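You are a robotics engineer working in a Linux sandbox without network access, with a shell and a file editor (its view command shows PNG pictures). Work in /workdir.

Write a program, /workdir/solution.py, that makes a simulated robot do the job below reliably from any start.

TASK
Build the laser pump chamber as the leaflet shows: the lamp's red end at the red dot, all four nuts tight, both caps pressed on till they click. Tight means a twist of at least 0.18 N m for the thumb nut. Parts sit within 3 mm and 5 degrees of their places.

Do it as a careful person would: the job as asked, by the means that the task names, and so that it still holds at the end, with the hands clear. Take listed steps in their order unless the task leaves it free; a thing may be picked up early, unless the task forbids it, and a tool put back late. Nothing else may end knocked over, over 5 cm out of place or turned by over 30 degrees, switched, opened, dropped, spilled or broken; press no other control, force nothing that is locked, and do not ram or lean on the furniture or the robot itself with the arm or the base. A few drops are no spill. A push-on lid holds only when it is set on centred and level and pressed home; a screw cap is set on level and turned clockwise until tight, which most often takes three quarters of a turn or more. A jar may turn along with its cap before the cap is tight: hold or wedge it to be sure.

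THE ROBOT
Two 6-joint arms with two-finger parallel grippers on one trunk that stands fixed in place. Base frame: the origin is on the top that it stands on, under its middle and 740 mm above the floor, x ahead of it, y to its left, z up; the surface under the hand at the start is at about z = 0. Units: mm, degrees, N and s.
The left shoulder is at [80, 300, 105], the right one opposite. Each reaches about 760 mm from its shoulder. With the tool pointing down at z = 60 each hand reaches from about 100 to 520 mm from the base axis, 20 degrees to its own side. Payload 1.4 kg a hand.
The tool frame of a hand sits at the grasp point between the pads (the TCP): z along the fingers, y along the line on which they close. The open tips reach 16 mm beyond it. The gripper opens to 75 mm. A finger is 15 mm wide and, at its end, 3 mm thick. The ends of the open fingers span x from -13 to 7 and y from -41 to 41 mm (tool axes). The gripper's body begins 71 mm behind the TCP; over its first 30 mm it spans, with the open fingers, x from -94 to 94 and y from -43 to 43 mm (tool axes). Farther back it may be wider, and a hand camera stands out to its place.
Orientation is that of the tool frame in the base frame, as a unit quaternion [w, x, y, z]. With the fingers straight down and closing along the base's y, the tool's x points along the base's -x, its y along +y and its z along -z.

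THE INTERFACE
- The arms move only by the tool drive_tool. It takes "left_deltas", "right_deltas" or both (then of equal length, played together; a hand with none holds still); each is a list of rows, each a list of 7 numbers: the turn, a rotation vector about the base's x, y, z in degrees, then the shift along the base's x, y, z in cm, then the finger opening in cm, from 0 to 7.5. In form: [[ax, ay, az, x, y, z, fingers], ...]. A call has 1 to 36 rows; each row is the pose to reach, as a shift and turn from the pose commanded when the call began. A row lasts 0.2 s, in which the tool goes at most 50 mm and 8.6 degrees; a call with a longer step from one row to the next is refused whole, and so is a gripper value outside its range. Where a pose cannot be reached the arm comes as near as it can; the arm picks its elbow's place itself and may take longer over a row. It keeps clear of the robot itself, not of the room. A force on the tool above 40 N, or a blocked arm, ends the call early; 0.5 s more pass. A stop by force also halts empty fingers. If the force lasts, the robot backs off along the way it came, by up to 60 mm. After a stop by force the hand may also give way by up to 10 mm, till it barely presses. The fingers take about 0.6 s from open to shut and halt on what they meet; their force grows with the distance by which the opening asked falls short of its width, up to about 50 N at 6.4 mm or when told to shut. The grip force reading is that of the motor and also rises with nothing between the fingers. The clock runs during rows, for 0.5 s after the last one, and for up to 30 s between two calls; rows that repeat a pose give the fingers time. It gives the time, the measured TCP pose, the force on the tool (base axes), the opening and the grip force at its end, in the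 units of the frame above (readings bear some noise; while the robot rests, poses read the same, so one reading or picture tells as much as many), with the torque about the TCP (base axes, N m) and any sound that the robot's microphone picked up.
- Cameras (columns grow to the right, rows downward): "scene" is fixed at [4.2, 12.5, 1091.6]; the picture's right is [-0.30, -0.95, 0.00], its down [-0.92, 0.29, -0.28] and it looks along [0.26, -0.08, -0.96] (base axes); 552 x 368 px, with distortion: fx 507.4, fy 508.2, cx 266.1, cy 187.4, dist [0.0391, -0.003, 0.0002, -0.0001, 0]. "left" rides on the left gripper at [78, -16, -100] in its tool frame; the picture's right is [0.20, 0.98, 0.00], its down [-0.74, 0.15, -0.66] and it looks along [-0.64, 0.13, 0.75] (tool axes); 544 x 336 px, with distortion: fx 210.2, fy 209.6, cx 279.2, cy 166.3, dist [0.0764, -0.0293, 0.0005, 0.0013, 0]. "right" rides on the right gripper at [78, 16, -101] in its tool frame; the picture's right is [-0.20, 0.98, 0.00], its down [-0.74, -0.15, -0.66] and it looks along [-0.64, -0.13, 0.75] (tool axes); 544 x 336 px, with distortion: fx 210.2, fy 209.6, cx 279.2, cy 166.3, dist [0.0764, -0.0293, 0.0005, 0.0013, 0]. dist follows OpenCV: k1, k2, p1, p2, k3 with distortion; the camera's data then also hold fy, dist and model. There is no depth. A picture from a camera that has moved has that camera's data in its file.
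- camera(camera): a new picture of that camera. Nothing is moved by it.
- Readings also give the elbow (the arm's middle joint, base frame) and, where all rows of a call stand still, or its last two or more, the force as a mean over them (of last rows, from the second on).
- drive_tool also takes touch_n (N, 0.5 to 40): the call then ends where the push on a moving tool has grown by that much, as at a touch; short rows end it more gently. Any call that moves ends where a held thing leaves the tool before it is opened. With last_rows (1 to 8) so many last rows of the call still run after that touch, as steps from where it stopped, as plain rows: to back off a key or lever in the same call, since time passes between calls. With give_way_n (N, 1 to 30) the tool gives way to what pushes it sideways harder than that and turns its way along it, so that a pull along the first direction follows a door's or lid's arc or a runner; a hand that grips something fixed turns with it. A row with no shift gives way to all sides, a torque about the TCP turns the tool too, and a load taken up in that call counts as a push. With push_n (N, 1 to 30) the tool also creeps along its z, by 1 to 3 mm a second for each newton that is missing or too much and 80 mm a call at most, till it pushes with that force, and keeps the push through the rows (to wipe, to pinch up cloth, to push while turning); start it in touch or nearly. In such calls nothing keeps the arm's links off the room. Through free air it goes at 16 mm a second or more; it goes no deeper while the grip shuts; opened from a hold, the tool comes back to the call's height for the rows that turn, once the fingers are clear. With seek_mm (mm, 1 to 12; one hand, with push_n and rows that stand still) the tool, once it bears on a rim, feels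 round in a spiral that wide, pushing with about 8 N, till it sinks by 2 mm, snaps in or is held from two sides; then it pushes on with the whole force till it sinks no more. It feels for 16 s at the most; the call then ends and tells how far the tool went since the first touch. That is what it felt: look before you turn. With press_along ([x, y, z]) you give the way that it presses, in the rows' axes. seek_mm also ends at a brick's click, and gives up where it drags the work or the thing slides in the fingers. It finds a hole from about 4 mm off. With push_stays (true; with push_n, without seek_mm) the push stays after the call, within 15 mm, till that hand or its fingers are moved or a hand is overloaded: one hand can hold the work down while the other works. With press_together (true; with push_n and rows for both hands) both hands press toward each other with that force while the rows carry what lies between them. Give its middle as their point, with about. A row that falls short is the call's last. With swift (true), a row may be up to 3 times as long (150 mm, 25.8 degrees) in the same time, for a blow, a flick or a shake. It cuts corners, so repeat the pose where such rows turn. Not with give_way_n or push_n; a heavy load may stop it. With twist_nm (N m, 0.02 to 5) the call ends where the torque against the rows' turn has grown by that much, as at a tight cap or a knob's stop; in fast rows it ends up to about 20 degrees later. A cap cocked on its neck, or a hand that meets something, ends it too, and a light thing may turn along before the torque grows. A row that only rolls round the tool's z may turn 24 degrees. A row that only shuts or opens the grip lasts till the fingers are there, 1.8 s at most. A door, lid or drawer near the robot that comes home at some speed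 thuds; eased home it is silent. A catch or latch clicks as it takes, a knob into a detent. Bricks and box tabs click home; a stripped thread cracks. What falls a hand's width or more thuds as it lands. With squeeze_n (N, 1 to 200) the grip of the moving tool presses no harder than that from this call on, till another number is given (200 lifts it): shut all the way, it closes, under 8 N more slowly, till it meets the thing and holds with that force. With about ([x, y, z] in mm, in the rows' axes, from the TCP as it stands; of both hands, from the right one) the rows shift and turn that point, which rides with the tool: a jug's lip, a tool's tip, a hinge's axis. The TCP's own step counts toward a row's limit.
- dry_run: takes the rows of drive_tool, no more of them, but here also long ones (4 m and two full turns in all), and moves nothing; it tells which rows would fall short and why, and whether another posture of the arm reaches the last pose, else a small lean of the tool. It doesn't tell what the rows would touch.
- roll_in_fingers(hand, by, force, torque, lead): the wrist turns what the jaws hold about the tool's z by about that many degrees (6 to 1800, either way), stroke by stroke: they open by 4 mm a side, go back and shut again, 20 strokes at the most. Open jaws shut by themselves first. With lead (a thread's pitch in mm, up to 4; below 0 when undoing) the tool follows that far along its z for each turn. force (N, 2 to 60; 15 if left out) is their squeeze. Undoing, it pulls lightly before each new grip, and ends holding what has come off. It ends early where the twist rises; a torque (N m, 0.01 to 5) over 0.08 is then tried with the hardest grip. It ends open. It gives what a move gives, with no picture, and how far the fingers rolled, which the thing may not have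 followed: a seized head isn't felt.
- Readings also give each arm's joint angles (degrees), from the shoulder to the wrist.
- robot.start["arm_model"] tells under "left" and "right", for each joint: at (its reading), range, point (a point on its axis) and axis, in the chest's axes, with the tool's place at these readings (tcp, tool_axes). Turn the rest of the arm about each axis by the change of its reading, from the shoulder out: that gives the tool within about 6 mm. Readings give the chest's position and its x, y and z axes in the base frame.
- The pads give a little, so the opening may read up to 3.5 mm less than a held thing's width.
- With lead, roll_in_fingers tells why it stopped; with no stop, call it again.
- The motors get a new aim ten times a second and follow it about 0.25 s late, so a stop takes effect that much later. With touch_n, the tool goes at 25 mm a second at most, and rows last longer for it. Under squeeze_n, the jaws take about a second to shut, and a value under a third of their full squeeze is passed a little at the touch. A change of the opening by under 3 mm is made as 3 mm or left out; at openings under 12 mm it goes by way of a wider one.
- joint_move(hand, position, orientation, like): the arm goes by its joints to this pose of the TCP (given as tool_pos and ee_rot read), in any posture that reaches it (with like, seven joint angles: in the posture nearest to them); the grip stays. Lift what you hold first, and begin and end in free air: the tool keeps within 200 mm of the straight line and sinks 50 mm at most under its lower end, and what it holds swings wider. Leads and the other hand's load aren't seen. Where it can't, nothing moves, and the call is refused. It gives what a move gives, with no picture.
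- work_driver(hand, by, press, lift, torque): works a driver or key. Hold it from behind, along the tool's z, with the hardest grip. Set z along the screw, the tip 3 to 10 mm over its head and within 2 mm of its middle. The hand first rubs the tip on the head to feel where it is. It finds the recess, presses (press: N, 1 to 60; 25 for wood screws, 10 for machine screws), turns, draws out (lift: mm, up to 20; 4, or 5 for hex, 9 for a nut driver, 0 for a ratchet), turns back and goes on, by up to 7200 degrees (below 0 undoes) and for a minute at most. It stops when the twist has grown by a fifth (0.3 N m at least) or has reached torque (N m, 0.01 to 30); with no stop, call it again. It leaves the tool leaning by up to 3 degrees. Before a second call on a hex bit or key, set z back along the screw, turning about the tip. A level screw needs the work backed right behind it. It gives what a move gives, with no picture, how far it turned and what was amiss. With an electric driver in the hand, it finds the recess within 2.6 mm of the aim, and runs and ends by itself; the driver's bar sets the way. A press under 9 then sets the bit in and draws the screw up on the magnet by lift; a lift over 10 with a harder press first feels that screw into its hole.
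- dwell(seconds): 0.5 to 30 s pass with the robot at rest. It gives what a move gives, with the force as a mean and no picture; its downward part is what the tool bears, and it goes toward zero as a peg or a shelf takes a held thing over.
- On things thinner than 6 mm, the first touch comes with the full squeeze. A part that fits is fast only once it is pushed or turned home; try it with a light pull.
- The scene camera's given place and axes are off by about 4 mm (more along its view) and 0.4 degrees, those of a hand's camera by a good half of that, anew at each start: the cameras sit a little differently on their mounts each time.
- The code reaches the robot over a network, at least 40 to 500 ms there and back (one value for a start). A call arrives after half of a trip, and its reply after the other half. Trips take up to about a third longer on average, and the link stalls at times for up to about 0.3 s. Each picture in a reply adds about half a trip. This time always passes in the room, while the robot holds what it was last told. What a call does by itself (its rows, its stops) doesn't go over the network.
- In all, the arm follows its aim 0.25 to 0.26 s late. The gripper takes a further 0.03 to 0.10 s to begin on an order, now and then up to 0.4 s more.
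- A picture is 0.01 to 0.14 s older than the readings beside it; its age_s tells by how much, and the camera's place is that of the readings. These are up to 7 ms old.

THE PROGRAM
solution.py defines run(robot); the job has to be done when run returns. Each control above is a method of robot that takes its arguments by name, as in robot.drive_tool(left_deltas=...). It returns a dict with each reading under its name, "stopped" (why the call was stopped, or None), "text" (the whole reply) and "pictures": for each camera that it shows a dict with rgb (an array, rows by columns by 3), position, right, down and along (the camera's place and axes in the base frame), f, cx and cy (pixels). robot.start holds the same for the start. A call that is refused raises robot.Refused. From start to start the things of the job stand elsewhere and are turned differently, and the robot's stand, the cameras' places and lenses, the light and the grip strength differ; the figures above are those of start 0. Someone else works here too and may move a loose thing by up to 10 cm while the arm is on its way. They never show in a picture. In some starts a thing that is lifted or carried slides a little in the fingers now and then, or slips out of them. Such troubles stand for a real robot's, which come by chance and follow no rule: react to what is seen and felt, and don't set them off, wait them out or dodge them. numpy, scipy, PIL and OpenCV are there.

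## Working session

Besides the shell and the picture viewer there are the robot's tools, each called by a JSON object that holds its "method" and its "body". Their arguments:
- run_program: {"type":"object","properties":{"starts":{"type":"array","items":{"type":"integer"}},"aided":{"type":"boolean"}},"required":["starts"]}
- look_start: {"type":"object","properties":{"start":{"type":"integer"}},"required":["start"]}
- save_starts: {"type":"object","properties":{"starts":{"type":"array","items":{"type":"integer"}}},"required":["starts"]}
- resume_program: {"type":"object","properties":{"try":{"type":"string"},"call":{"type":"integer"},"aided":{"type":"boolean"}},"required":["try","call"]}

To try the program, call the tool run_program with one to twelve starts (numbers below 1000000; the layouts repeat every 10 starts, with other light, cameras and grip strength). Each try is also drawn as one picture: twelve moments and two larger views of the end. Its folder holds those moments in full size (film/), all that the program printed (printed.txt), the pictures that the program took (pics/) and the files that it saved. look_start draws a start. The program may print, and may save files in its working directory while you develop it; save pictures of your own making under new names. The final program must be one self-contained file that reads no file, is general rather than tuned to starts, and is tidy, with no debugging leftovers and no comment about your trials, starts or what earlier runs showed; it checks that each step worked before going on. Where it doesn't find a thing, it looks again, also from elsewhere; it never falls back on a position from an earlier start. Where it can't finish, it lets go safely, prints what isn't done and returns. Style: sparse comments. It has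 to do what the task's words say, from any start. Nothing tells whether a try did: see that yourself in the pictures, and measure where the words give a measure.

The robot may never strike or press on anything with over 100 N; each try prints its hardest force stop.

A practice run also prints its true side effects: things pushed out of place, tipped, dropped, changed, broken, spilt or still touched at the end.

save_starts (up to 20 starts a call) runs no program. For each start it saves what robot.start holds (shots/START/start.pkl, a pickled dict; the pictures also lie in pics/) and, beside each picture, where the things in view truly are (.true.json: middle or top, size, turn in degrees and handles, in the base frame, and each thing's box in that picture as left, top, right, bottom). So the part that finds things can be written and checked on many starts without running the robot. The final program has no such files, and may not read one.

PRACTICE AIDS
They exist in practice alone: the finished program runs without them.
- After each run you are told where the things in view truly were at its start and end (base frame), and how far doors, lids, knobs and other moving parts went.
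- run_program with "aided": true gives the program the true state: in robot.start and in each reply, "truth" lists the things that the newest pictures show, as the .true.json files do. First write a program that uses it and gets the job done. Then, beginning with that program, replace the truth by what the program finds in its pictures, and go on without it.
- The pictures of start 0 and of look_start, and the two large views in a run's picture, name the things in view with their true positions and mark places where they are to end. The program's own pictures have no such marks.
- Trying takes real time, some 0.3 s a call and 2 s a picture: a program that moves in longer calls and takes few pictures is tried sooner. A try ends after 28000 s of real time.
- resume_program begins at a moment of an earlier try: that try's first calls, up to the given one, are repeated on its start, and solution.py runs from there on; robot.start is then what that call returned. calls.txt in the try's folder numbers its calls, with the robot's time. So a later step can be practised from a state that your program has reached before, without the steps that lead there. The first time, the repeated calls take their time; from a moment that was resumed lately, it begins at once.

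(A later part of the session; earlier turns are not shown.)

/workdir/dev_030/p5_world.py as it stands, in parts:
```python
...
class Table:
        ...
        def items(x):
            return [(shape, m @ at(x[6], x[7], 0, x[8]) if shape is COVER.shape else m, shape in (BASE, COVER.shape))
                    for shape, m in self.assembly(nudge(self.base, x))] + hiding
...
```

```bash
cd /workdir; python3 - <<'E'
import re,glob,collections,numpy as np
R=collections.defaultdict(list)
Z={'saddle':32,'flat reflector':27,'laser rod':44,'lamp':44,'arched reflector':46,'clamp':53,'cover':75,'thumb nut':77,'blue cap':32,'orange cap':32}
for d in sorted(glob.glob('/workdir/runs/02[679]*')+glob.glob('/workdir/runs/030*')):
    if d[-11:] in('029_start64','029_start65','030_start85','027_start67'):continue
    for l in open(d+'/notes.txt'):
        m=re.match(r'#(\d+) PLACED (?:left |right |far |near )*(\D+) ([\d.]+) \[(.*?)\] T\[(.*)\]y-?\d+t(\d+)',l)
        if m:
            o=np.array(m[4].split(),float);T=np.array(m[5].split(),float)
            ok=abs(T[2]-Z[m[2]])<=1
            if ok:R[m[2]].append(o)
            if not ok or np.abs(o).max()>2.3:print(d[-11:],l.strip()[:120])
for k,v in R.items():
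    v=np.array(v);print(k,len(v),'mean',v.mean(0).round(1),'max',np.abs(v).max(0))
E
```

```text
027_start66 #451 PLACED right clamp 0.71 [-1.8 0.1 2.4 -0.3 0.3 -0.3] T[333.0 -54.0 53.0]y-90t0
027_start68 #212 PLACED lamp 0.77 [0.2 -2.8 1.1 -0.4 0.0 -0.1] T[320.0 -1.0 44.0]y-90t25
030_start78 #264 PLACED left clamp 0.60 [-1.0 1.3 4.0 -0.5 -2.6 0.8] T[334.0 54.0 53.0]y-90t0
030_start78 #269 PLACED left clamp 0.62 [-0.4 -1.1 4.1 0.1 -3.5 -1.0] T[334.0 54.0 53.0]y-90t0
030_start80 #158 PLACED lamp 0.56 [1.0 0.1 -3.1 -0.8 0.0 -0.1] T[321.0 1.0 44.0]y-90t9
030_start80 #232 PLACED left clamp 0.74 [-0.7 -1.2 5.3 0.5 -0.1 0.2] T[333.0 54.0 53.0]y90t0
030_start80 #239 PLACED left clamp 0.63 [-1.1 -1.2 5.7 0.3 -1.0 0.1] T[333.0 54.0 53.0]y90t0
030_start80 #278 PLACED left clamp 0.51 [-0.8 -1.5 3.2 0.5 -1.9 -0.2] T[333.0 54.0 53.0]y90t0
030_start83 #155 PLACED lamp 0.67 [-0.5 0.1 -2.6 -0.4 -0.0 -0.2] T[319.0 1.0 44.0]y-90t9
030_start84 #305 PLACED laser rod 0.74 [1.3 -0.5 -3.0 -0.3 -0.0 0.1] T[347.0 -50.0 44.0]y90t9
030_start87 #227 PLACED right clamp 0.64 [-1.6 0.2 2.8 -0.3 0.3 0.0] T[333.0 -54.0 53.0]y-90t0
030_start88 #139 PLACED laser rod 0.65 [0.7 0.2 -2.9 -0.8 -0.0 -0.4] T[346.0 1.0 44.0]y90t9
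030_start88 #164 PLACED lamp 0.57 [-0.2 0.7 -2.7 -0.8 0.0 0.2] T[319.0 1.0 44.0]y-90t6
030_start89 #236 PLACED lamp 0.65 [0.7 -0.2 -3.5 0.6 0.0 0.2] T[320.0 0.0 44.0]y-90t9
saddle 72 mean [-0.2 -0.1 -0.3  0.1 -0.1 -0.1] max [1.1 0.6 0.9 0.4 0.5 0.7]
flat reflector 33 mean [ 0.1  0.8  0.2  0.1 -0.3  0.2] max [0.5 1.4 1.1 1.4 0.6 0.7]
laser rod 32 mean [ 0.4  0.3 -0.3 -0.1  0.  -0. ] max [1.3 1.4 3.  0.8 0.  0.6]
lamp 32 mean [ 0.2  0.7 -0.9  0.1  0.   0. ] max [1.1 2.8 3.5 1.3 0.  1. ]
arched reflector 92 mean [ 0.3  0.3  0.7 -0.  -0.   0.1] max [1.1 2.  1.4 2.3 0.8 0.5]
clamp 68 mean [-0.5 -0.1  0.5 -0.2  0.1 -0.1] max [2.  1.5 5.7 1.3 3.5 1. ]
cover 32 mean [-0.  -0.4 -0.2 -0.1 -0.2 -0.1] max [0.9 0.8 0.4 0.5 0.3 0.4]
thumb nut 105 mean [-0.1 -0.2  0.2 -0.  -0.   0. ] max [0.9 0.7 1.5 0.5 0.6 0. ]
blue cap 30 mean [-0.1  0.   0.7 -0.1  0.3  0. ] max [0.6 0.4 1.3 0.6 0.7 0. ]
orange cap 29 mean [ 0.2  0.1  0.5 -0.1 -0.3  0. ] max [0.6 0.4 1.2 0.4 0.7 0. ]
```

```bash
cd /workdir; grep -h -A1 "  wide" runs/030*/notes.txt runs/029*/notes.txt runs/026*/notes.txt | grep -v "^--" | paste - - | sed 's/  */ /g; s/reflector //' | awk '{printf "%s %s|%s %s %s %s -> %s %s %s %s| ",$1,$19,$3,$5,$7,$9,$10,$12,$14,$16; for(i=NF-2;i<=NF;i++)printf "%s ",$i; print ""}' | cut -c1-110 | head -70
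```

```text
#171 arched|[1.6 3.2 2.7 0.51 -> [-0.4 7.0 -1.7 0.76| Terr[1.8 0.9 3.4]y-90t2 
#217 clamp|[0.1 -0.5 0.2 0.31 -> [1.8 -2.7 1.4 0.32| Terr[-2.9 0.3 1.8]y-87t0 
#263 clamp|[0.5 0.1 -0.6 0.40 -> [-2.7 8.6 3.4 0.71| Terr[6.9 1.9 -2.1]y91t0 
#234 clamp|[0.4 -0.1 0.2 0.44 -> [1.8 -2.0 1.4 0.48| Terr[-0.9 -0.7 1.8]y-67t0 
#656 blue|[0.0 0.0 0.0 0.00 -> [-0.5 2.2 5.5 0.81| Terr[4.2 -1.3 -2.2]y-69t0 
#192 clamp|[0.4 -0.4 0.5 0.43 -> [1.1 -2.0 2.0 0.49| Terr[-0.2 -0.7 -1.0]y-84t0 
#98 flat|[3.5 -0.3 2.0 0.43 -> [1.0 5.2 -0.6 0.48| Terr[1.4 2.9 4.9]y-90t0 
#109 flat|[-0.6 0.1 1.2 0.31 -> [3.0 -7.8 -5.2 0.42| Terr[0.5 2.0 4.7]y-90t12 
#119 flat|[1.4 0.3 -0.5 0.36 -> [-0.6 -1.0 -8.0 0.43| Terr[1.1 3.5 3.3]y-90t9 
#128 flat|[1.9 0.2 -1.4 0.33 -> [-4.8 -0.1 -8.5 0.40| Terr[1.7 6.2 3.0]y-90t11 
#149 flat|[-2.7 -0.7 -3.3 0.38 -> [-5.7 -0.9 0.2 0.59| Terr[-2.7 -0.7 -3.8]y2t1 
#152 flat|[-2.8 0.3 0.5 0.42 -> [-1.8 3.6 5.9 0.52| Terr[0.0 -0.2 3.2]y-90t5 
#226 arched|[0.8 -0.1 -0.3 0.40 -> [1.7 5.4 3.5 0.50| Terr[1.7 -0.1 7.4]y-90t7 
#238 arched|[0.7 0.9 -1.3 0.33 -> [2.7 8.1 4.4 0.44| Terr[0.6 -1.0 12.4]y-89t9 
#263 cover|[0.6 -0.5 -1.9 0.20 -> [6.3 0.8 0.5 0.29| Terr[0.1 -0.5 23.3]y-89t0 
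#771 blue|[0.0 0.0 0.0 0.00 -> [-1.0 2.1 5.0 0.85| Terr[0.6 -0.1 -1.7]y-92t0 
#339 clamp|[0.0 -0.2 0.0 0.43 -> [3.8 -6.6 -5.9 0.52| Terr[3.7 1.7 -5.1]y-84t13 
#352 clamp|[0.4 -0.4 0.7 0.44 -> [0.9 -1.6 1.6 0.48| Terr[0.5 -2.2 0.2]y-68t0 
#646 orange|[0.3 0.1 -0.3 0.38 -> [-1.0 2.8 2.0 0.47| Terr[1.6 -1.6 2.1]y-88t95 
#105 saddle|[-0.1 -0.1 0.2 0.36 -> [-13.9 1.9 -0.2 0.84| Terr[0.8 2.3 0.3]y-91t0 
#660 orange|[0.2 0.0 -0.1 0.07 -> [5.7 1.6 -0.2 0.29| Terr[5.2 0.8 2.0]y-135t0 
#664 orange|[-0.5 -0.1 0.1 0.07 -> [4.2 2.1 -0.3 0.73| Terr[1.6 0.9 -0.2]y-138t0 
#174 flat|[-0.6 -0.5 -0.2 0.33 -> [0.3 -1.8 0.4 0.33| Terr[2.3 -1.1 3.4]y-49t157 
#177 flat|[0.9 -0.1 0.4 0.30 -> [0.8 -0.3 1.1 0.30| Terr[0.7 -1.3 2.8]y-90t178 
#188 flat|[-0.3 -0.1 0.9 0.30 -> [-0.0 -0.5 1.0 0.31| Terr[0.8 -1.6 2.2]y-89t178 
#234 arched|[-0.9 0.1 -1.8 0.31 -> [-1.7 -0.8 -17.3 0.39| Terr[0.5 -0.5 3.7]y-6t179 
#237 arched|[0.4 0.3 1.8 0.29 -> [0.8 1.0 3.8 0.31| Terr[1.0 0.3 3.5]y-90t178 
#248 arched|[-0.3 0.4 0.6 0.27 -> [-4.1 7.4 10.1 0.29| Terr[1.4 -0.3 3.5]y-90t179 
#259 arched|[-0.4 0.2 -0.3 0.29 -> [-0.5 0.9 -1.6 0.32| Terr[1.7 -0.7 3.6]y-90t179 
#270 arched|[0.0 0.6 -1.1 0.32 -> [-0.1 0.8 -1.2 0.33| Terr[1.9 0.1 2.6]y-90t179 
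#295 arched|[0.6 -0.6 -0.9 0.32 -> [-1.3 4.9 -1.3 0.35| Terr[6.0 -1.6 -5.6]y-8t178 
#298 arched|[0.2 0.4 -0.6 0.26 -> [-1.0 4.1 -8.7 0.35| Terr[0.5 -4.3 -2.3]y-91t174 
#309 arched|[-0.2 0.3 -1.1 0.26 -> [-1.4 3.2 -8.3 0.35| Terr[0.4 -4.5 -2.0]y-91t175 
#320 arched|[-0.1 0.1 -0.2 0.28 -> [-0.7 2.9 -6.3 0.34| Terr[-0.6 -4.9 -2.5]y-91t175 
#331 arched|[-0.1 0.9 -1.6 0.29 -> [0.1 4.0 -3.8 0.35| Terr[-1.3 -4.7 -3.8]y-91t175 
#354 arched|[-0.6 -0.2 -1.2 0.23 -> [-5.4 -1.9 -0.3 0.38| Terr[6.1 0.6 -10.0]y-9t178 
#357 arched|[0.4 -1.7 0.6 0.26 -> [-5.5 -1.5 -1.2 0.31| Terr[3.0 -5.2 -8.8]y-91t179 
#370 arched|[0.3 -0.4 -0.5 0.28 -> [-5.5 0.2 -1.5 0.33| Terr[3.1 -4.0 -8.5]y-91t179 
#382 arched|[-0.3 -0.4 -1.8 0.31 -> [-5.8 0.2 -1.0 0.32| Terr[1.9 -4.1 -7.7]y-91t179 
#394 arched|[0.5 -0.9 1.4 0.29 -> [-5.4 1.3 0.1 0.33| Terr[2.5 -3.3 -7.9]y-91t179 
#422 arched|[1.3 -1.1 -0.9 0.28 -> [-7.4 0.1 -0.7 0.38| Terr[3.0 0.3 -8.7]y-8t178 
#425 arched|[-0.3 -0.5 -0.6 0.28 -> [-8.7 1.3 0.3 0.32| Terr[1.7 -2.2 -8.2]y-91t178 
#438 arched|[0.1 0.1 -0.5 0.30 -> [7.9 -1.5 -1.2 0.34| Terr[1.8 -1.5 -8.3]y-90t179 
#451 arched|[-0.2 0.2 0.1 0.31 -> [-0.1 -3.5 5.6 0.31| Terr[2.0 -1.8 -8.8]y-90t179 
#463 arched|[-0.1 0.5 -0.7 0.30 -> [4.0 -0.4 -2.3 0.32| Terr[2.7 -0.8 -9.2]y-91t179 
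#490 arched|[1.3 0.3 1.8 0.19 -> [0.8 -7.6 -7.0 0.25| Terr[-3.3 0.1 -16.9]y-7t177 
#493 arched|[1.7 1.0 2.2 0.22 -> [3.3 1.4 -0.6 0.25| Terr[1.2 2.6 -19.2]y-89t176 
#504 arched|[0.1 0.1 -0.5 0.23 -> [-2.2 11.1 -13.8 0.31| Terr[0.1 3.4 -18.9]y-90t178 
#515 arched|[0.3 0.0 -0.4 0.24 -> [-0.1 2.8 -3.8 0.29| Terr[-0.4 2.9 -19.1]y-90t178 
#526 arched|[0.2 -0.3 0.2 0.25 -> [2.8 -1.4 -2.2 0.27| Terr[0.3 3.4 -18.8]y-90t179 
#564 arched|[-1.7 1.2 -0.7 0.32 -> [0.3 1.5 2.3 0.31| Terr[2.9 1.2 1.7]y-7t179 
#567 arched|[-0.5 0.7 -0.0 0.30 -> [7.1 0.6 -1.8 0.35| Terr[2.9 -2.0 1.4]y-91t178 
#578 arched|[0.2 0.5 0.5 0.33 -> [-1.4 6.2 -13.3 0.39| Terr[2.3 -1.8 1.0]y-90t179 
#589 arched|[-0.3 0.3 -1.3 0.33 -> [6.4 0.6 -3.3 0.39| Terr[2.7 -1.1 1.2]y-91t179 
#600 arched|[1.4 0.3 0.6 0.35 -> [0.3 2.8 -2.1 0.37| Terr[2.3 -0.0 3.5]y-91t176 
#624 arched|[0.5 1.0 1.7 0.29 -> [-4.1 -6.8 2.5 0.36| Terr[4.6 0.2 -8.4]y-8t178 
#627 arched|[-0.4 -0.1 0.2 0.32 -> [-0.0 -2.7 -9.2 0.34| Terr[1.4 -4.2 -8.2]y-90t176 
#639 arched|[-0.2 0.4 -1.8 0.32 -> [-6.1 2.3 -5.2 0.36| Terr[1.6 -3.4 -7.7]y-90t178 
#651 arched|[-0.4 0.6 -1.2 0.34 -> [-1.5 -3.0 -15.5 0.45| Terr[1.9 -3.0 -8.3]y-89t177 
#663 arched|[0.1 0.2 -1.2 0.33 -> [5.6 2.7 -3.4 0.42| Terr[1.6 -4.1 -9.3]y-90t176 
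#100 saddle|[0.6 0.2 -0.6 0.22 -> [-1.2 -0.1 -8.7 0.26| Terr[-0.1 -17.1 23.0]y-96t33 
#497 cover|[-0.6 -0.4 3.1 0.19 -> [1.7 6.9 -0.6 0.33| Terr[-0.1 -2.1 21.5]y-88t0 
#520 cover|[-0.6 1.7 -6.0 0.37 -> [-0.6 5.0 -10.9 0.44| Terr[1.6 -3.7 8.4]y-90t1 
#533 cover|[1.1 0.6 -5.0 0.43 -> [1.3 9.2 3.4 0.78| Terr[2.1 -2.3 -0.0]y-90t2 
#124 laser|[-0.4 -0.1 -0.1 0.36 -> [4.4 -6.6 -3.2 0.66| Terr[2.9 2.4 2.7]y-97t6 
#251 cover|[0.1 2.3 -2.6 0.51 -> [-0.9 7.1 -2.1 0.76| Terr[0.2 -0.2 4.3]y-90t2 
#224 clamp|[-0.1 -0.2 0.1 0.43 -> [0.9 -2.4 2.3 0.47| Terr[-0.9 -0.3 -0.9]y-84t0 
#291 cover|[0.0 -0.1 0.7 0.27 -> [0.3 6.7 -0.8 0.70| Terr[-0.2 -0.3 -0.2]y-90t1 
#172 arched|[1.0 0.8 0.1 0.35 -> [2.0 1.9 -5.1 0.68| Terr[0.9 1.0 -0.3]y-91t5 
```

```bash
cd /workdir && ls && wc -l dev/p*.py && cat sol.sh n.sh
```

```text
dev
dev_029
dev_030
dev_bak3
dev_bak4
dev_bak5
dev_bak6
dev_bak7
dev_bak8
fallback_028.py
ff
ffe.sh
geo.py
mont.py
n.sh
pics
rp.sh
runs
shots
sol.sh
solution.py
start0
tf
v
  418 dev/p1_geom.py
  222 dev/p2_vis.py
   96 dev/p3_kin.py
  169 dev/p4_arm.py
  255 dev/p5_world.py
  653 dev/p6_job.py
 1813 total
#!/bin/bash
# sol.sh [run call [extra]] : write the dev stub
cd /workdir
echo "import sys;sys.path.insert(0,'/workdir/dev')
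import devrun" > solution.py
if [ -z "$1" ]; then echo "def run(robot):devrun.main(robot)" >> solution.py
else echo "def run(robot):devrun.main(robot,${3:-None},('$1',$2))" >> solution.py; fi
#!/bin/bash
# n.sh RUN A B [width]
awk -F'[# ]' -v a=$2 -v b=$3 '$2>=a&&$2<=b' $(ls -d /workdir/runs/$1* | head -1)/notes.txt | grep -v "   loose" | cut -c1-${4:-140}
```

```bash
cd /workdir && cat dev/p6_job.py
```

```text
# ---------------------------------------------------------------- the job

SURVEY = [(385, 280, 118, 0, 3), (225, 260, 140, 0, -3), (225, 130, 135, 0, 0), (335, 54, 115, 0, 3),
          (335, 40, 114, 40, 0), (335, 70, 115, -90, 8), (345, 0, 115, -45, 12), (420, 60, 125, -20, 12), (430, 220, 130, 0, 15)]
FURTHER = [(300, 360, 125, 0, 0), (400, 360, 125, 0, 10), (300, 170, 125, 90, 0), (220, 60, 125, -70, 0), (220, 340, 125, 60, 0)]
PARK = (330, 340, 125, 0, 0)
SPARES = (16, 10, 6)
LEANS = (0, 5, 10, 15, 20, 25, 30, -8, -16)
WIDE_LEANS = (0, 12, 25, 38, -12, -25, -36)
Plan = collections.namedtuple('Plan', 'cost arm kind pose width spare take put')


def station(arm, x, y, z, yaw, pitch):
    return tool_pose(x, arm.sign * y, z, arm.sign * yaw, pitch)


class Job:
    def __init__(self, robot):
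        self.robot = robot
        self.table = Table()
        self.arms = [Arm(robot, 'right'), Arm(robot, 'left')]

    def survey(self):
        """Looks over the whole table, and learns the errors of both arms and cameras on the way."""
        table = self.table
        views = [view for arm in self.arms for view in self.calibrate(arm)]
        table.find_leaflet(views)
        for view in views:
            table.scan(view)
        for kind, count in table.wanted().items():
            self.search(kind, count=count)
        table.rests = [(REST, pose) for kind, pose in table.loose() if kind.axis == 1]
        note('world', table.base[:3, 3], table.leaflet[:2], [(k.name, m[:3, 3].round().tolist(), round(yaw_of(m))) for k, m in table.loose()])

    def calibrate(self, arm):
        table = self.table
        for shift in (0, 12, -12):
            views = []
            for x, y, *rest in SURVEY:
                arm.line(station(arm, x + shift, y + shift, *rest), 35)
                views.append(arm.look())
            arm.line(station(arm, *PARK), 35)
            arm.find_mount(views)
            arm.grey = np.log(np.median(views[1].image) + 4)
            for view in views:
                arm.prepare(view)
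            views = views[3:] + views[:3]
            table.floating = table.base is None
            first = next((view for view in views if table.find_base(arm, view)), None)
            if first:
                break
        else:
            raise Retry('the base is nowhere to be seen')
        for view in views:
            if view is not first:
                arm.prepare(view)
                table.sight_base(arm, view, 1.5)
        table.floating = False

        def colour(box, m):
            return np.log(4 + np.median(np.vstack([v.image[v.free & v.silhouette([box], m)] for v in views]), 0))
        plate = colour(corners((-25, -95, 0), (25, 95, 0)), table.base)
        arm.grey = plate - plate.mean() + colour(corners((150, -420, 0), (510, 370, 0)), np.eye(4)).mean()
        for view in views:
            arm.prepare(view)
        return views

    def search(self, kind, near=None, count=1):
        """Looks for a part from one place after another, beginning near where it was lost."""
        stops = [(arm, station(arm, *place)) for places in (FURTHER, SURVEY) for arm in self.arms for place in places]
        if near is not None:
            stops.sort(key=lambda stop: norm(apply(stop[1], (-30, 0, 0))[:2] - near[:2, 3]))
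        for arm, pose in stops:
            if len(self.table.poses(kind)) >= count:
                return
            with contextlib.suppress(Retry):
                aside = max(0, 30 - self.table.wall_room(pose[None], hand_points(75))[0])
                self.travel(arm, at(RANDOM.uniform(-10, 10), aside) @ pose, 75)
                view = arm.look()
                self.table.sight_base(arm, view)
                self.table.scan(view)
                note('search', kind.name, arm.side, pose[:3, 3], len(self.table.poses(kind)))

    def look_round(self, spot):
        """Pictures of a spot from up to three sides."""
        arm, maps = self.arms[int(spot[1] > 0)], self.maps()
        z = 60 + max(20, widened(maps[0], 30)[tuple((spot.clip(-599, 599) + MAP_ORIGIN).astype(int))])
        aims = np.array([tool_pose(*spot + shift, z, yaw, lean) for yaw in range(-180, 180, 20) for lean in (0, 15)
                         for shift in ((0, 0), (-50, 0), (50, 0), (0, 50))])
        tools = aims @ at(25, 0)
        costs = self.costs(arm, tools, 0, 75, maps) + np.linalg.norm(aims[:, :2, 3] - spot, axis=1) / 10
        costs += 2 * RANDOM.random(len(costs))
        views = []
        while len(views) < 3 and np.isfinite(costs).any():
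            tool = tools[costs.argmin()]
            costs[tools[:, :3, 1] @ tool[:3, 1] > 0.6] = np.inf
            with contextlib.suppress(Retry):
                self.travel(arm, tool, 75)
                views.append(arm.look())
                self.table.sight_base(arm, views[-1])
        return views

    def examine(self, kind, where):
        """Finds how a part lies that has fallen near where, and what it has done to its neighbours."""
        table, views = self.table, []
        table.fallen.add(kind)
        for _ in range(2):
            table.forget(kind, where)
            spot = apply(where, kind.middle)[:2]
            views += self.look_round(spot)
            if not views:
                return
            where = table.find_fallen(views, kind, spot)
            if norm(apply(where, kind.middle)[:2] - spot) < 40:
                break
        found = [(kind.shape, pose) for pose in table.poses(kind)]
        for view in views[-3:]:
            table.scan(table.masked(view, found))
        for pose in table.poses(kind):
            for view in views: shot(view, [(kind.shape, pose, True)])
            note('  lies', pose[:3, 3], tilt(pose), truth(views[-1], kind, pose))

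    # ------------------------------------------------------------ moving about

    def travel(self, arm, goal, opening=None):
        """Goes to a pose by the lowest way that clears everything."""
        self.make_way(arm)
        self.go(arm, goal, opening)

    def make_way(self, arm):
        for other in self.arms:
            if other is not arm and other.sign * other.pose[1, 3] < 300:
                self.park(other)

    def park(self, arm):
        self.go(arm, station(arm, *PARK))

    def go(self, arm, goal, opening=None):
        end = arm.solve([goal], firmness=1)[0][0]
        points = hand_points(round(max(arm.gap, opening or 0)))
        if arm.kind:
            points = np.vstack([points, apply(arm.held, arm.kind.points)])
        heights = widened(self.table.heights(floor=28), 11)
        step = offset(arm.pose, goal)
        qs = np.linspace(arm.q, end, 3 + int(norm(step[:3]) / 12 + np.abs(end - arm.q).max() / 5))
        ground = arm.actual(qs)[0]
        detour = np.zeros((len(qs), 2))  # to the left, and up
        slope = 7 * np.maximum(np.abs(np.subtract.outer(*[np.arange(len(qs))] * 2)) - 2, 0)[..., None]

        def shifted(poses, shifts, start):
            return arm.solve(np.array([at(0, *shift) for shift in shifts]) @ poses, start=start, firmness=0.5)[0]
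        for _ in range(5):
            path = shifted(ground, detour, qs)
            poses = arm.actual(path)[0]
            room = np.minimum(headroom(heights, poses, points), arm.wrist_room(heights, path))
            short = np.c_[14 - self.table.wall_room(poses, points), 9 - room]
            if short.max() < 1:
                break
            detour = np.maximum(detour, (detour + short - slope).max(1))
        rise = shifted(ground[0], np.linspace(0, detour[0], 4)[1:], arm.q)
        fall = shifted(ground[-1], np.linspace(detour[-1], 0, 4)[1:], end)
        if opening and detour[0, 1] > 5:
            arm.play(rise)
            rise = rise[-1:]
        arm.opening = float(opening or arm.opening)
        arm.play(np.vstack([rise, path, fall]), 32)
        goal = arm.actual([end])[0][0]
        if not arm.stopped and 5 < norm(offset(arm.pose, goal)) < 25:
            note('lagging', offset(arm.pose, goal), arm.force)
            arm.play([end])
        if arm.stopped or norm(offset(arm.pose, goal)) > 12:
            if arm.short:
                arm.line(nudge(arm.pose, [*40 * unit(arm.pose[:2, 3] - arm.points[0, :2]), 20, 0, 0, 0]))
            raise Retry(f'the {arm.side} arm was held up on its way')

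    # ------------------------------------------------------------ planning

    def maps(self, without=None):
        floor = min(0, apply(without[1], without[0].points)[:, 2].min()) if without else 0
        heights = self.table.heights(without, floor)
        return [widened(heights, by) for by in (1, 2, 4, 7)]

    def costs(self, arm, tools, rise, gap, maps):
        """What speaks against each tool pose: joints near their limits, a straight elbow, or little room."""
        spots = (tools @ np.array([[-22, 0, -70, 1], [-44, 0, -135, 1], [90, 0, -95, 1]]).T)[:, :2]
        body = np.minimum(np.linalg.norm(spots - arm.points[0, :2, None], axis=1), spots[:, 0] + 15)
        cost = np.maximum(0, [135, 135, 90] - body).max(1) / 6
        for poses in (tools, raised(tools, rise)):
            q, miss = arm.solve(poses)
            margin = np.minimum(q - arm.low, arm.high - q).min(1)
            cost += np.where(arm.wrist_room(maps[2], q) < 0, np.inf, 0)
            cost += np.where(miss > 0.2, np.inf, 0.7 * np.maximum(0, 8 - margin) + np.abs(q[:, 5]) / 150)
            cost += np.maximum(0, 38 - q[:, 2]) / 6
        room = self.table.wall_room(tools, hand_points(gap))
        cost += np.where(room < 6, np.inf, np.maximum(0, 25 - room) / 4)
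        for heights, price in zip(maps, (np.inf, 5, 2, 1)):
            open_ = np.flatnonzero(np.isfinite(cost))
            cost[open_] += np.where(headroom(heights, tools[open_], hand_points(gap)) < 1.5, price, 0)
        sight = np.linspace(arm.mount[:3, 3], (14, 0, -2), 20)
        return cost + 4 * (headroom(maps[1], raised(tools, rise), sight) < 5)

    def blindness(self, arm, tools):
        """A price for poses from which the camera sees little of the base."""
        cameras = tools @ arm.mount
        ahead = (unit(self.table.base[:3, 3] - cameras[:, :3, 3]) * cameras[:, :3, 2]).sum(1)
        return np.maximum(0, np.degrees(np.arccos(ahead)) - 35) / 12

    def plans(self, kind, pose, goal):
        """The ways to take a part from pose to goal."""
        maps = self.maps((kind, pose))
        for arm, (index, (point, yaw, width)) in itertools.product(self.arms, enumerate(kind.grips)):
            leans = [(lean, flip) for lean in LEANS for flip in ((0, 180) if len(kind.spins) == 1 or point[0] else (0,))]
            grasps = np.array([at(*point) @ fingertips(yaw + flip, lean) for lean, flip in leans])
            total = np.array([0.15 * abs(lean) + 0.3 * index for lean, _ in leans])
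            choice = []
            for place, rise, gap in ((pose, 30, width + 16), (goal, kind.entry + 7, width + 9)):
                tools = place @ np.array(kind.spins) @ grasps[:, None]
                cost = self.costs(arm, tools.reshape(-1, 4, 4), rise, gap, maps).reshape(len(grasps), -1)
                if kind is NUT and place is goal:
                    stroke = np.maximum.accumulate([np.roll(cost, i, 1) for i in range(12)])
                    cost = stroke[4] + 0.5 * np.isinf(stroke).sum(0)
                if place is goal:
                    cost += self.blindness(arm, raised(tools.reshape(-1, 4, 4), rise)).reshape(cost.shape)
                total += cost.min(1) + abs(place[1, 3] - 300 * arm.sign) / 200
                choice.append(tools[np.arange(len(tools)), cost.argmin(1)])
            for i in np.flatnonzero(np.isfinite(total)):
                yield Plan(total[i], arm, kind, pose, width, 16, choice[0][i], choice[1][i])

    def holds(self, kind, pose):
        """The ways to get hold of a part however it lies; their put is the same hold on a level table."""
        maps, lie = self.maps((kind, pose)), kind.lie_of(pose)
        for arm, (handles, width), lean, yaw in itertools.product(self.arms, kind.handles(lie), WIDE_LEANS, (0, 180)):
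            level = handles @ fingertips(yaw, lean)
            tools = pose @ inv(lie) @ level
            costs = np.array([self.costs(arm, tools, 30, width + spare, maps) + (16 - spare) / 2 for spare in SPARES])
            costs += np.linspace(0, 5, len(tools)) + abs(lean) / 5
            j, i = np.unravel_index(costs.argmin(), costs.shape)
            if np.isfinite(costs[j, i]):
                yield Plan(costs[j, i], arm, kind, pose, width, SPARES[j], tools[i], level[i])

    @staticmethod
    def rolls(hold):
        """The ways to turn a held part so far that, set down and let go, it falls onto a better face."""
        held, across = inv(hold.take) @ hold.pose, hold.put[:3, 1]
        turns = [115 * across] if hold.width > BROAD else [64 * np.cross(across, UP), 72 * across]
        for vector in turns + [-vector for vector in turns]:
            tool = frame(turn(vector) @ hold.put[:3, :3])
            part = apply(tool @ held, hold.kind.shape.corners)[:, 2].min()
            drop = max(0, part - apply(tool, hand_points(hold.width))[:, 2].min())
            if tilt(tool @ held) < tilt(hold.put @ held) - 55 and drop < 18:
                yield hold._replace(cost=hold.cost + drop / 2, put=raised(tool, drop - part))

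    def set_downs(self, hold):
        """The free spots at which a held part can be set down."""
        arm, tool = hold.arm, at(*-hold.put[:2, 3]) @ hold.put
        roomy = [widened(heights, 4 * (i + 2)) for i, heights in enumerate(self.maps((hold.kind, hold.pose)))]
        spots = np.array([at(x, y, 0, yaw) for x in range(200, 480, 30) for y in range(-360, 380, 30)
                          if roomy[1][x, y + MAP_ORIGIN[1]] < 1 for yaw in range(0, 360, 30)])
        spots = spots[np.linalg.norm(spots[:, :2, 3] - arm.points[0, :2], axis=1) > 190]
        part = apply(tool @ inv(hold.take) @ hold.pose, hold.kind.points)
        tools = spots[headroom(roomy[1], spots, part * [1, 1, 0]) > -1] @ tool
        costs = sum(self.costs(arm, raised(tools, 4) @ at(0, 0, -back), 30, hold.width, roomy) for back in (0, 35))
        costs += np.abs(tools[:, 1, 3] - 300 * arm.sign) / 50
        costs += np.linalg.norm(tools[:, :3, 3] - hold.take[:3, 3], axis=1) / 100
        return [hold._replace(cost=costs[i], put=tools[i]) for i in np.argsort(costs)[:10] if np.isfinite(costs[i])]

    def plan_move(self, kind, pose, whim):
        """A way to bring a part to a free spot, and to turn it on the way if it has toppled."""
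        plain = list(self.holds(kind, pose))
        for holds in ([rolled for hold in plain for rolled in self.rolls(hold)], plain):
            holds.sort(key=lambda hold: hold.cost + whim * RANDOM.random())
            for hold in itertools.islice(filter(self.is_open, holds), 6):
                plan = self.choose(self.set_downs(hold), whim)
                if plan:
                    return plan
        return None

    def is_open(self, plan, *onward):
        self.make_way(plan.arm)
< truncated lines 282-336 >
..., offset(held, inv(grasp)) * [0, 1, 0, 1, 0, 1]), 0
        self.origin = pose
        arm.line(raised(arm.pose, 28))
        self.check_hold(arm, arm.look())

    def check_hold(self, arm, view, others=(), wide=True):
        """Finds how the part sits in the fingers, where it may have slid."""
        kind, tool = arm.kind, view.pose @ inv(arm.mount)
        held, share = fit_part([view], kind, arm.held, [1, 0.5, 0.7, 0.6, 1.5, 0.6], others, 4, tool)
        if wide and share < max(0.45, 0.7 * arm.match):
            slid, better = fit_part([view], kind, arm.held, [5, 0.5, 5, 0.6, 8, 0.6], others, 30, tool, enough=0.7)
            note('  wide', offset(arm.held, held), share, offset(arm.held, slid), better)
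            if better > max(0.55, 1.6 * share):
                held, share = slid, better
        note('hold', kind.name, share, offset(arm.held, held), arm.gap, truth(view, kind, tool @ held))
        arm.held, arm.match = held, share
        shot(view, [(kind.shape, tool @ held, True)] + [(shape, m, False) for shape, m in others])

    # ------------------------------------------------------------ placing

    def sight_seat(self, arm, local, wide=True):
        """The tool pose that seats the held part, from one picture of both the part and the base."""
        view = arm.look()
        base = self.table.sight_base(arm, view)
        base = self.table.base if base is None else base
        self.check_hold(arm, view, self.table.assembly(base), wide)
        return base @ arm.kind.align(local, inv(base) @ arm.pose @ arm.held) @ inv(arm.held)

    def lower(self, arm, goal, leeway):
        """Lets the held part down to its seat, and rubs it in where it catches."""
        def height():
            return arm.pose[2, 3] - goal[2, 3]
        depth = arm.kind.depth
        arm.line(raised(goal, arm.kind.entry + 4), 10)
        for level in arm.kind.catches:
            if height() > level - 2.5:
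                arm.line(raised(goal, level - 5), 10, in_touch=True, touch_n=12)
                note('  down', level, offset(arm.pose, goal))
            for rubs in range(5):
                if height() < max(level - 3.5, depth + 2.2):
                    break
                if rubs == 4:
                    return False
                arm.rub(raised(goal, height()), (4 + rubs, 4 + rubs), (1.5, -3, -6), rubs)
                note('  rub', level, offset(arm.pose, goal))
        if height() > depth + 6:
            arm.line(raised(goal, depth + 2), 10, in_touch=True, touch_n=12)
        arm.rub(raised(goal, depth), (5, 2), (2, -2, -3.5))
        note('  home', offset(arm.pose, goal))
        return height() < depth + leeway + 0.8

    def is_seated(self, arm, seat, leeway):
        miss = offset(arm.pose @ inv(self.sight_seat(arm, seat.local, False)) @ self.table.base @ seat.local,
                      self.table.base @ seat.local)
        note('  seated', miss)
        return max(norm(miss[:2]), norm(miss[3:])) < leeway + 0.8 and miss[2] > -leeway

    def press_on(self, arm, goal):
        """Presses on a cap with shut fingertips, ever harder, till it clicks."""
        pose, force = raised(goal, 19), 0
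        arm.line(raised(pose, 9))
        arm.grip(0, 30)
        arm.centre(raised(pose, 9))
        arm.line(raised(pose, 1), 5)
        note('  on top', offset(arm.pose, pose))
        while not arm.clicked and force < 44 and not arm.stopped:
            arm.bear(pose, np.linspace(force, force + 6, 4))
            force += 6
            note('  press', force, offset(arm.pose, pose), arm.force)
        if not arm.stopped:
            arm.bear(pose, np.linspace(force, 0, 6))
        arm.line(raised(pose, 16))
        return arm.clicked

    def stroke(self, arm, nut):
        """Joint angles for the longest clockwise turn of the held nut."""
        tools = np.array([nut @ at(0, 0, 0, 7.5 * i) @ inv(arm.held) for i in range(24, -25, -1)])
        blocked = np.flatnonzero(np.isinf(self.costs(arm, tools, 3, 35, self.maps())))
        first, last = max(blocked[blocked < 24], default=-1) + 1, min(blocked[blocked > 24], default=49)
        return arm.solve(tools[max(min(first, 24), min(last - 26, 24)):last][:35], firmness=2, margin=1.5)[0]

    def start_thread(self, arm, goal):
        """Turns a nut into its thread, and tries with a light pull whether it has taken."""
        path = self.stroke(arm, raised(goal @ arm.held, 3))
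        note('  window', len(path), arm.place_on(path))
        arm.drive(path[arm.place_on(path):], in_touch=True)
        start = arm.pose
        arm.bear(start, (-3, -6, -9, -9))
        rise = arm.pose[2, 3] - start[2, 3]
        arm.bear(start, (-4, 0))
        note('  pulled', rise)
        return rise < 6

    def tighten(self, arm, goal):
        """Runs a nut down stroke by stroke till it is tight."""
        path = self.stroke(arm, raised(goal @ arm.held, 2.5))
        turned, drags, snug = 0, [], False
        while turned < 9 * 360:
            arm.grip(35)
            arm.drive(path[arm.place_on(path)::-1])
            arm.settle(arm.actual(path[:1])[0][0], 1.5)
            if (snug or turned > 5.7 * 360) and self.torque_up(arm, path, np.median([0.04] + drags[:6])) > 0.26:
                return True
            arm.grip(0, 28)
            if arm.gap < 20:
                break
            arm.drive(path[arm.place_on(path):], in_touch=True, twist_nm=0.15)
            snug = bool(arm.stopped) or arm.torque > 0.2
            drags += [] if snug else [arm.torque]
            turned += 7.5 * arm.place_on(path) + 5
            note('  stroke', turned, arm.torque, arm.gap, offset(arm.pose, arm.actual(path[-1:])[0][0]))
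        return False

    def torque_up(self, arm, path, drag):
        """Twists on slowly with the hardest grip. Returns the torque reached beyond the wrist's own drag."""
        arm.grip(0)
        readings = [0]
        for t in np.arange(0.4, min(4.1, len(path) - 1), 0.4):
            arm.drive(np.array([[np.interp(t, range(len(path)), joint) for joint in path.T]]), in_touch=True)
            readings.append(arm.torque - drag)
            if min(readings[-2:]) > 0.31:
                break
        note('  torque', drag, np.array(readings) * 10)
        arm.relax()
        return np.mean(readings[-2:])

    def let_go(self, arm, rise):
        arm.kind = None
        arm.relax()
        arm.grip(arm.gap + 9)
        arm.line(raised(arm.pose, rise))

    def place(self, arm, seat, tool):
        table, kind = self.table, seat.kind
        goal = table.base @ kind.align(seat.local, inv(table.base) @ tool @ arm.held) @ inv(arm.held)
        hover = raised(goal, kind.entry + 12)
        self.travel(arm, hover)
        arm.clicked = False
        for aside, leeway in ((0, 2.2), (0, 3.3), (1.3, 3.6), (1.3, 3.6)):
            arm.centre(hover)
            goal = at(*aside * unit(RANDOM.normal(size=2))) @ self.sight_seat(arm, seat.local)
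            if self.lower(arm, goal, leeway) and (self.start_thread(arm, goal) if kind is NUT else
                                                  kind.axis == 2 or self.is_seated(arm, seat, leeway)):
                break
            note('  AGAIN', truth(arm.look(), kind, arm.pose @ arm.held))
            arm.line(raised(arm.pose, hover[2, 3] - arm.pose[2, 3]), 10, in_touch=True)
            arm.line(hover)
        else:
            raise Retry(f'the {kind.name} does not go into its seat')
        seat.found = kind.align(seat.local, inv(table.base) @ arm.pose @ arm.held)
        arm.kind = None
        self.fasten(arm, seat, goal)

    def fasten(self, arm, seat, goal):
        """Finishes a part that the hand has brought to its seat, and leaves it."""
        kind = seat.kind
        fast = kind is not NUT or self.tighten(arm, goal)
        self.let_go(arm, kind.entry + 16)
        if kind in CAPS.values():
            fast = self.press_on(arm, goal)
        if self.inspect(arm, seat):
            fast = fast and seat.holds(seat.found, roughly=kind.axis == 2)
        elif not fast:
            seat.found = None
            raise Retry(f'the {kind.name} has left its seat', (kind, self.table.base @ seat.local), fell=True)
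        seat.fast = fast
        if not fast:
            raise Retry(f'the {kind.name} is not home yet')

    def inspect(self, arm, seat):
        """Notes where a part that is built in lies. Returns whether it was seen."""
        table, kind, local = self.table, seat.kind, seat.found
        view = arm.look()
        seat.found = None
        base = table.sight_base(arm, view, extra=[(kind.shape, table.base @ local)])
        base = table.base if base is None else base
        pose, share = self.refit(view, kind, base @ local, [1.5, 1.5, 2, 1, 1, 1], base)
        seat.found = kind.align(inv(base) @ pose, local) if share > 0.4 else local
        note('PLACED', seat.name, share, offset(kind.align(seat.local, seat.found), seat.found), truth(view, kind, None))
        return share > 0.4

    def revisit(self, seat, whim):
        """Brings an open hand over a part that is built in. Returns the arm and its pose for the grip."""
        pose = self.table.base @ seat.found
        plan = self.choose(self.plans(seat.kind, pose, pose), whim)
        if plan is None:
            raise Retry(f'the {seat.name} is out of reach')
        arm, hover = plan.arm, raised(plan.put, seat.kind.entry + 16)
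        self.travel(arm, hover, plan.width + 12)
        arm.centre(hover)
        self.inspect(arm, seat)
        arm.held = inv(plan.put) @ pose
        return arm, self.table.base @ seat.found @ inv(arm.held)

    def make_room(self, seat, whim):
        """Slides the arched reflector away from a clamp's seat, which its end may overhang."""
        arch, side = next(s for s in self.table.seats if s.kind is ARCH), np.sign(seat.local[1, 3])
        if side * arch.found[1, 3] > (-0.5 if whim else 0.8):
            arm, tool = self.revisit(arch, whim)
            arm.feel(raised(tool, 1))
            arm.grip(0, 20)
            arm.line(at(0, -10 * side) @ tool, 4, in_touch=True)
            self.let_go(arm, 32)
            self.inspect(arm, arch)

    def move(self, plan):
        """Sets a part down elsewhere, and draws the fingers out along their length."""
        arm = plan.arm
        self.pick(plan)
        self.travel(arm, raised(plan.put, 30))
        arm.line(raised(plan.put, 8))
        arm.line(raised(plan.put, -7), 4, touch_n=10)
        note('  set down', offset(arm.pose, plan.put), arm.force)
        where, arm.kind = arm.pose @ arm.held, None
        arm.relax()
        arm.opening = arm.gap + 10
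        arm.line(raised(arm.pose, 4 * abs(arm.pose[2, 1])), 2)
        arm.line(arm.pose @ at(0, 0, -35), 8)
        self.examine(plan.kind, where)

    def put_back(self, arm):
        """Sets the held part down where it came from."""
        goal = self.origin @ inv(arm.held)
        self.travel(arm, raised(goal, 25))
        arm.feel(raised(goal, -3))
        self.table.sightings.append((0.3, arm.kind, self.origin))
        self.let_go(arm, 30)

    def free_hands(self):
        for arm in self.arms:
            if arm.kind:
                self.put_back(arm)
            elif arm.touching or arm.gap < 60 and arm.pose[2, 3] < 110:
                self.let_go(arm, 10)

    def fetch(self, seat, near, whim):
        """Picks up a part for the seat. If it lies badly, it is moved first, or else what is in the way."""
        table, kind, goal = self.table, seat.kind, self.table.base @ seat.local
        for _ in range(6):
            self.search(kind, near)
            poses = table.poses(kind)
            if not poses:
                raise Retry(f'the {kind.name} is nowhere to be seen')
            plan = self.choose([plan for pose in poses if not kind.is_toppled(pose)
                                for plan in self.plans(kind, pose, goal)], whim)
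            if plan:
                self.pick(plan)
                return plan
            parts = table.neighbours(kind, goal) + [(kind, pose) for pose in poses] + table.neighbours(kind, poses[0])
            plan = next(filter(None, (self.plan_move(*part, whim) for part in parts)), None)
            if not plan:
                raise Retry(f'the {kind.name} cannot be gripped where it seems to lie', (kind, poses[0]), fell=True)
            self.move(plan)
            near = plan.put
        raise Retry(f'the {kind.name} does not come to lie as it should')

    def mend(self, seat, whim):
        """Finishes a part that lies at its seat, or else counts it among the loose ones again."""
        table, kind = self.table, seat.kind
        arm, tool = self.revisit(seat, whim)
        if kind.axis == 2 and seat.holds(seat.found, roughly=True):
            arm.feel(raised(tool, 2))
            self.fasten(arm, seat, table.base @ kind.align(seat.local, seat.found) @ inv(arm.held))
        elif seat.holds(seat.found):
            seat.fast = True
        else:
            table.sightings.append((1, kind, table.base @ seat.found))
            seat.found = None

    def install(self, seat):
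        table, kind, lost, fell = self.table, seat.kind, None, False
        for attempt in range(9):
            try:
                if attempt:
                    self.free_hands()
                if fell and seat.found is None:
                    self.examine(*lost)
                    table.claim(seat)
                if seat.found is not None:
                    self.mend(seat, 2 * attempt)
                if not seat.fast:
                    if kind is CLAMP:
                        self.make_room(seat, 2 * attempt)
                    plan = self.fetch(seat, lost and lost[1], 2 * attempt)
                    self.place(plan.arm, seat, plan.put)
                return True
            except Retry as trouble:
                print(f'Trouble with the {seat.name}: {trouble}.')
                lost, fell = trouble.lost or lost, trouble.fell or bool(trouble.lost and lost)
                if attempt:
                    table.fallen.add(kind)
        return False

    def build(self):
        if self.table.base is None:
            self.survey()
        for seat in self.table.seats:
            if not seat.fast:
                checkpoint(self)
                if not self.install(seat):
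                    return

    def work(self):
        steps = [self.build, self.free_hands]
        for step in steps + [functools.partial(self.park, arm) for arm in self.arms]:
            try:
                step()
            except (Retry, self.robot.Refused, ArithmeticError, ValueError, LookupError, cv2.error) as trouble:
                note(__import__('traceback').format_exc())
                print(f'Gave up: {trouble}.')
            if self.table.leaflet is None:
                break
        left = [seat.name for seat in self.table.seats if not seat.fast]
        print('Not done: ' + ', '.join(left) + '.' if left else 'The pump chamber is built.')


def run(robot):
    Job(robot).work()
```

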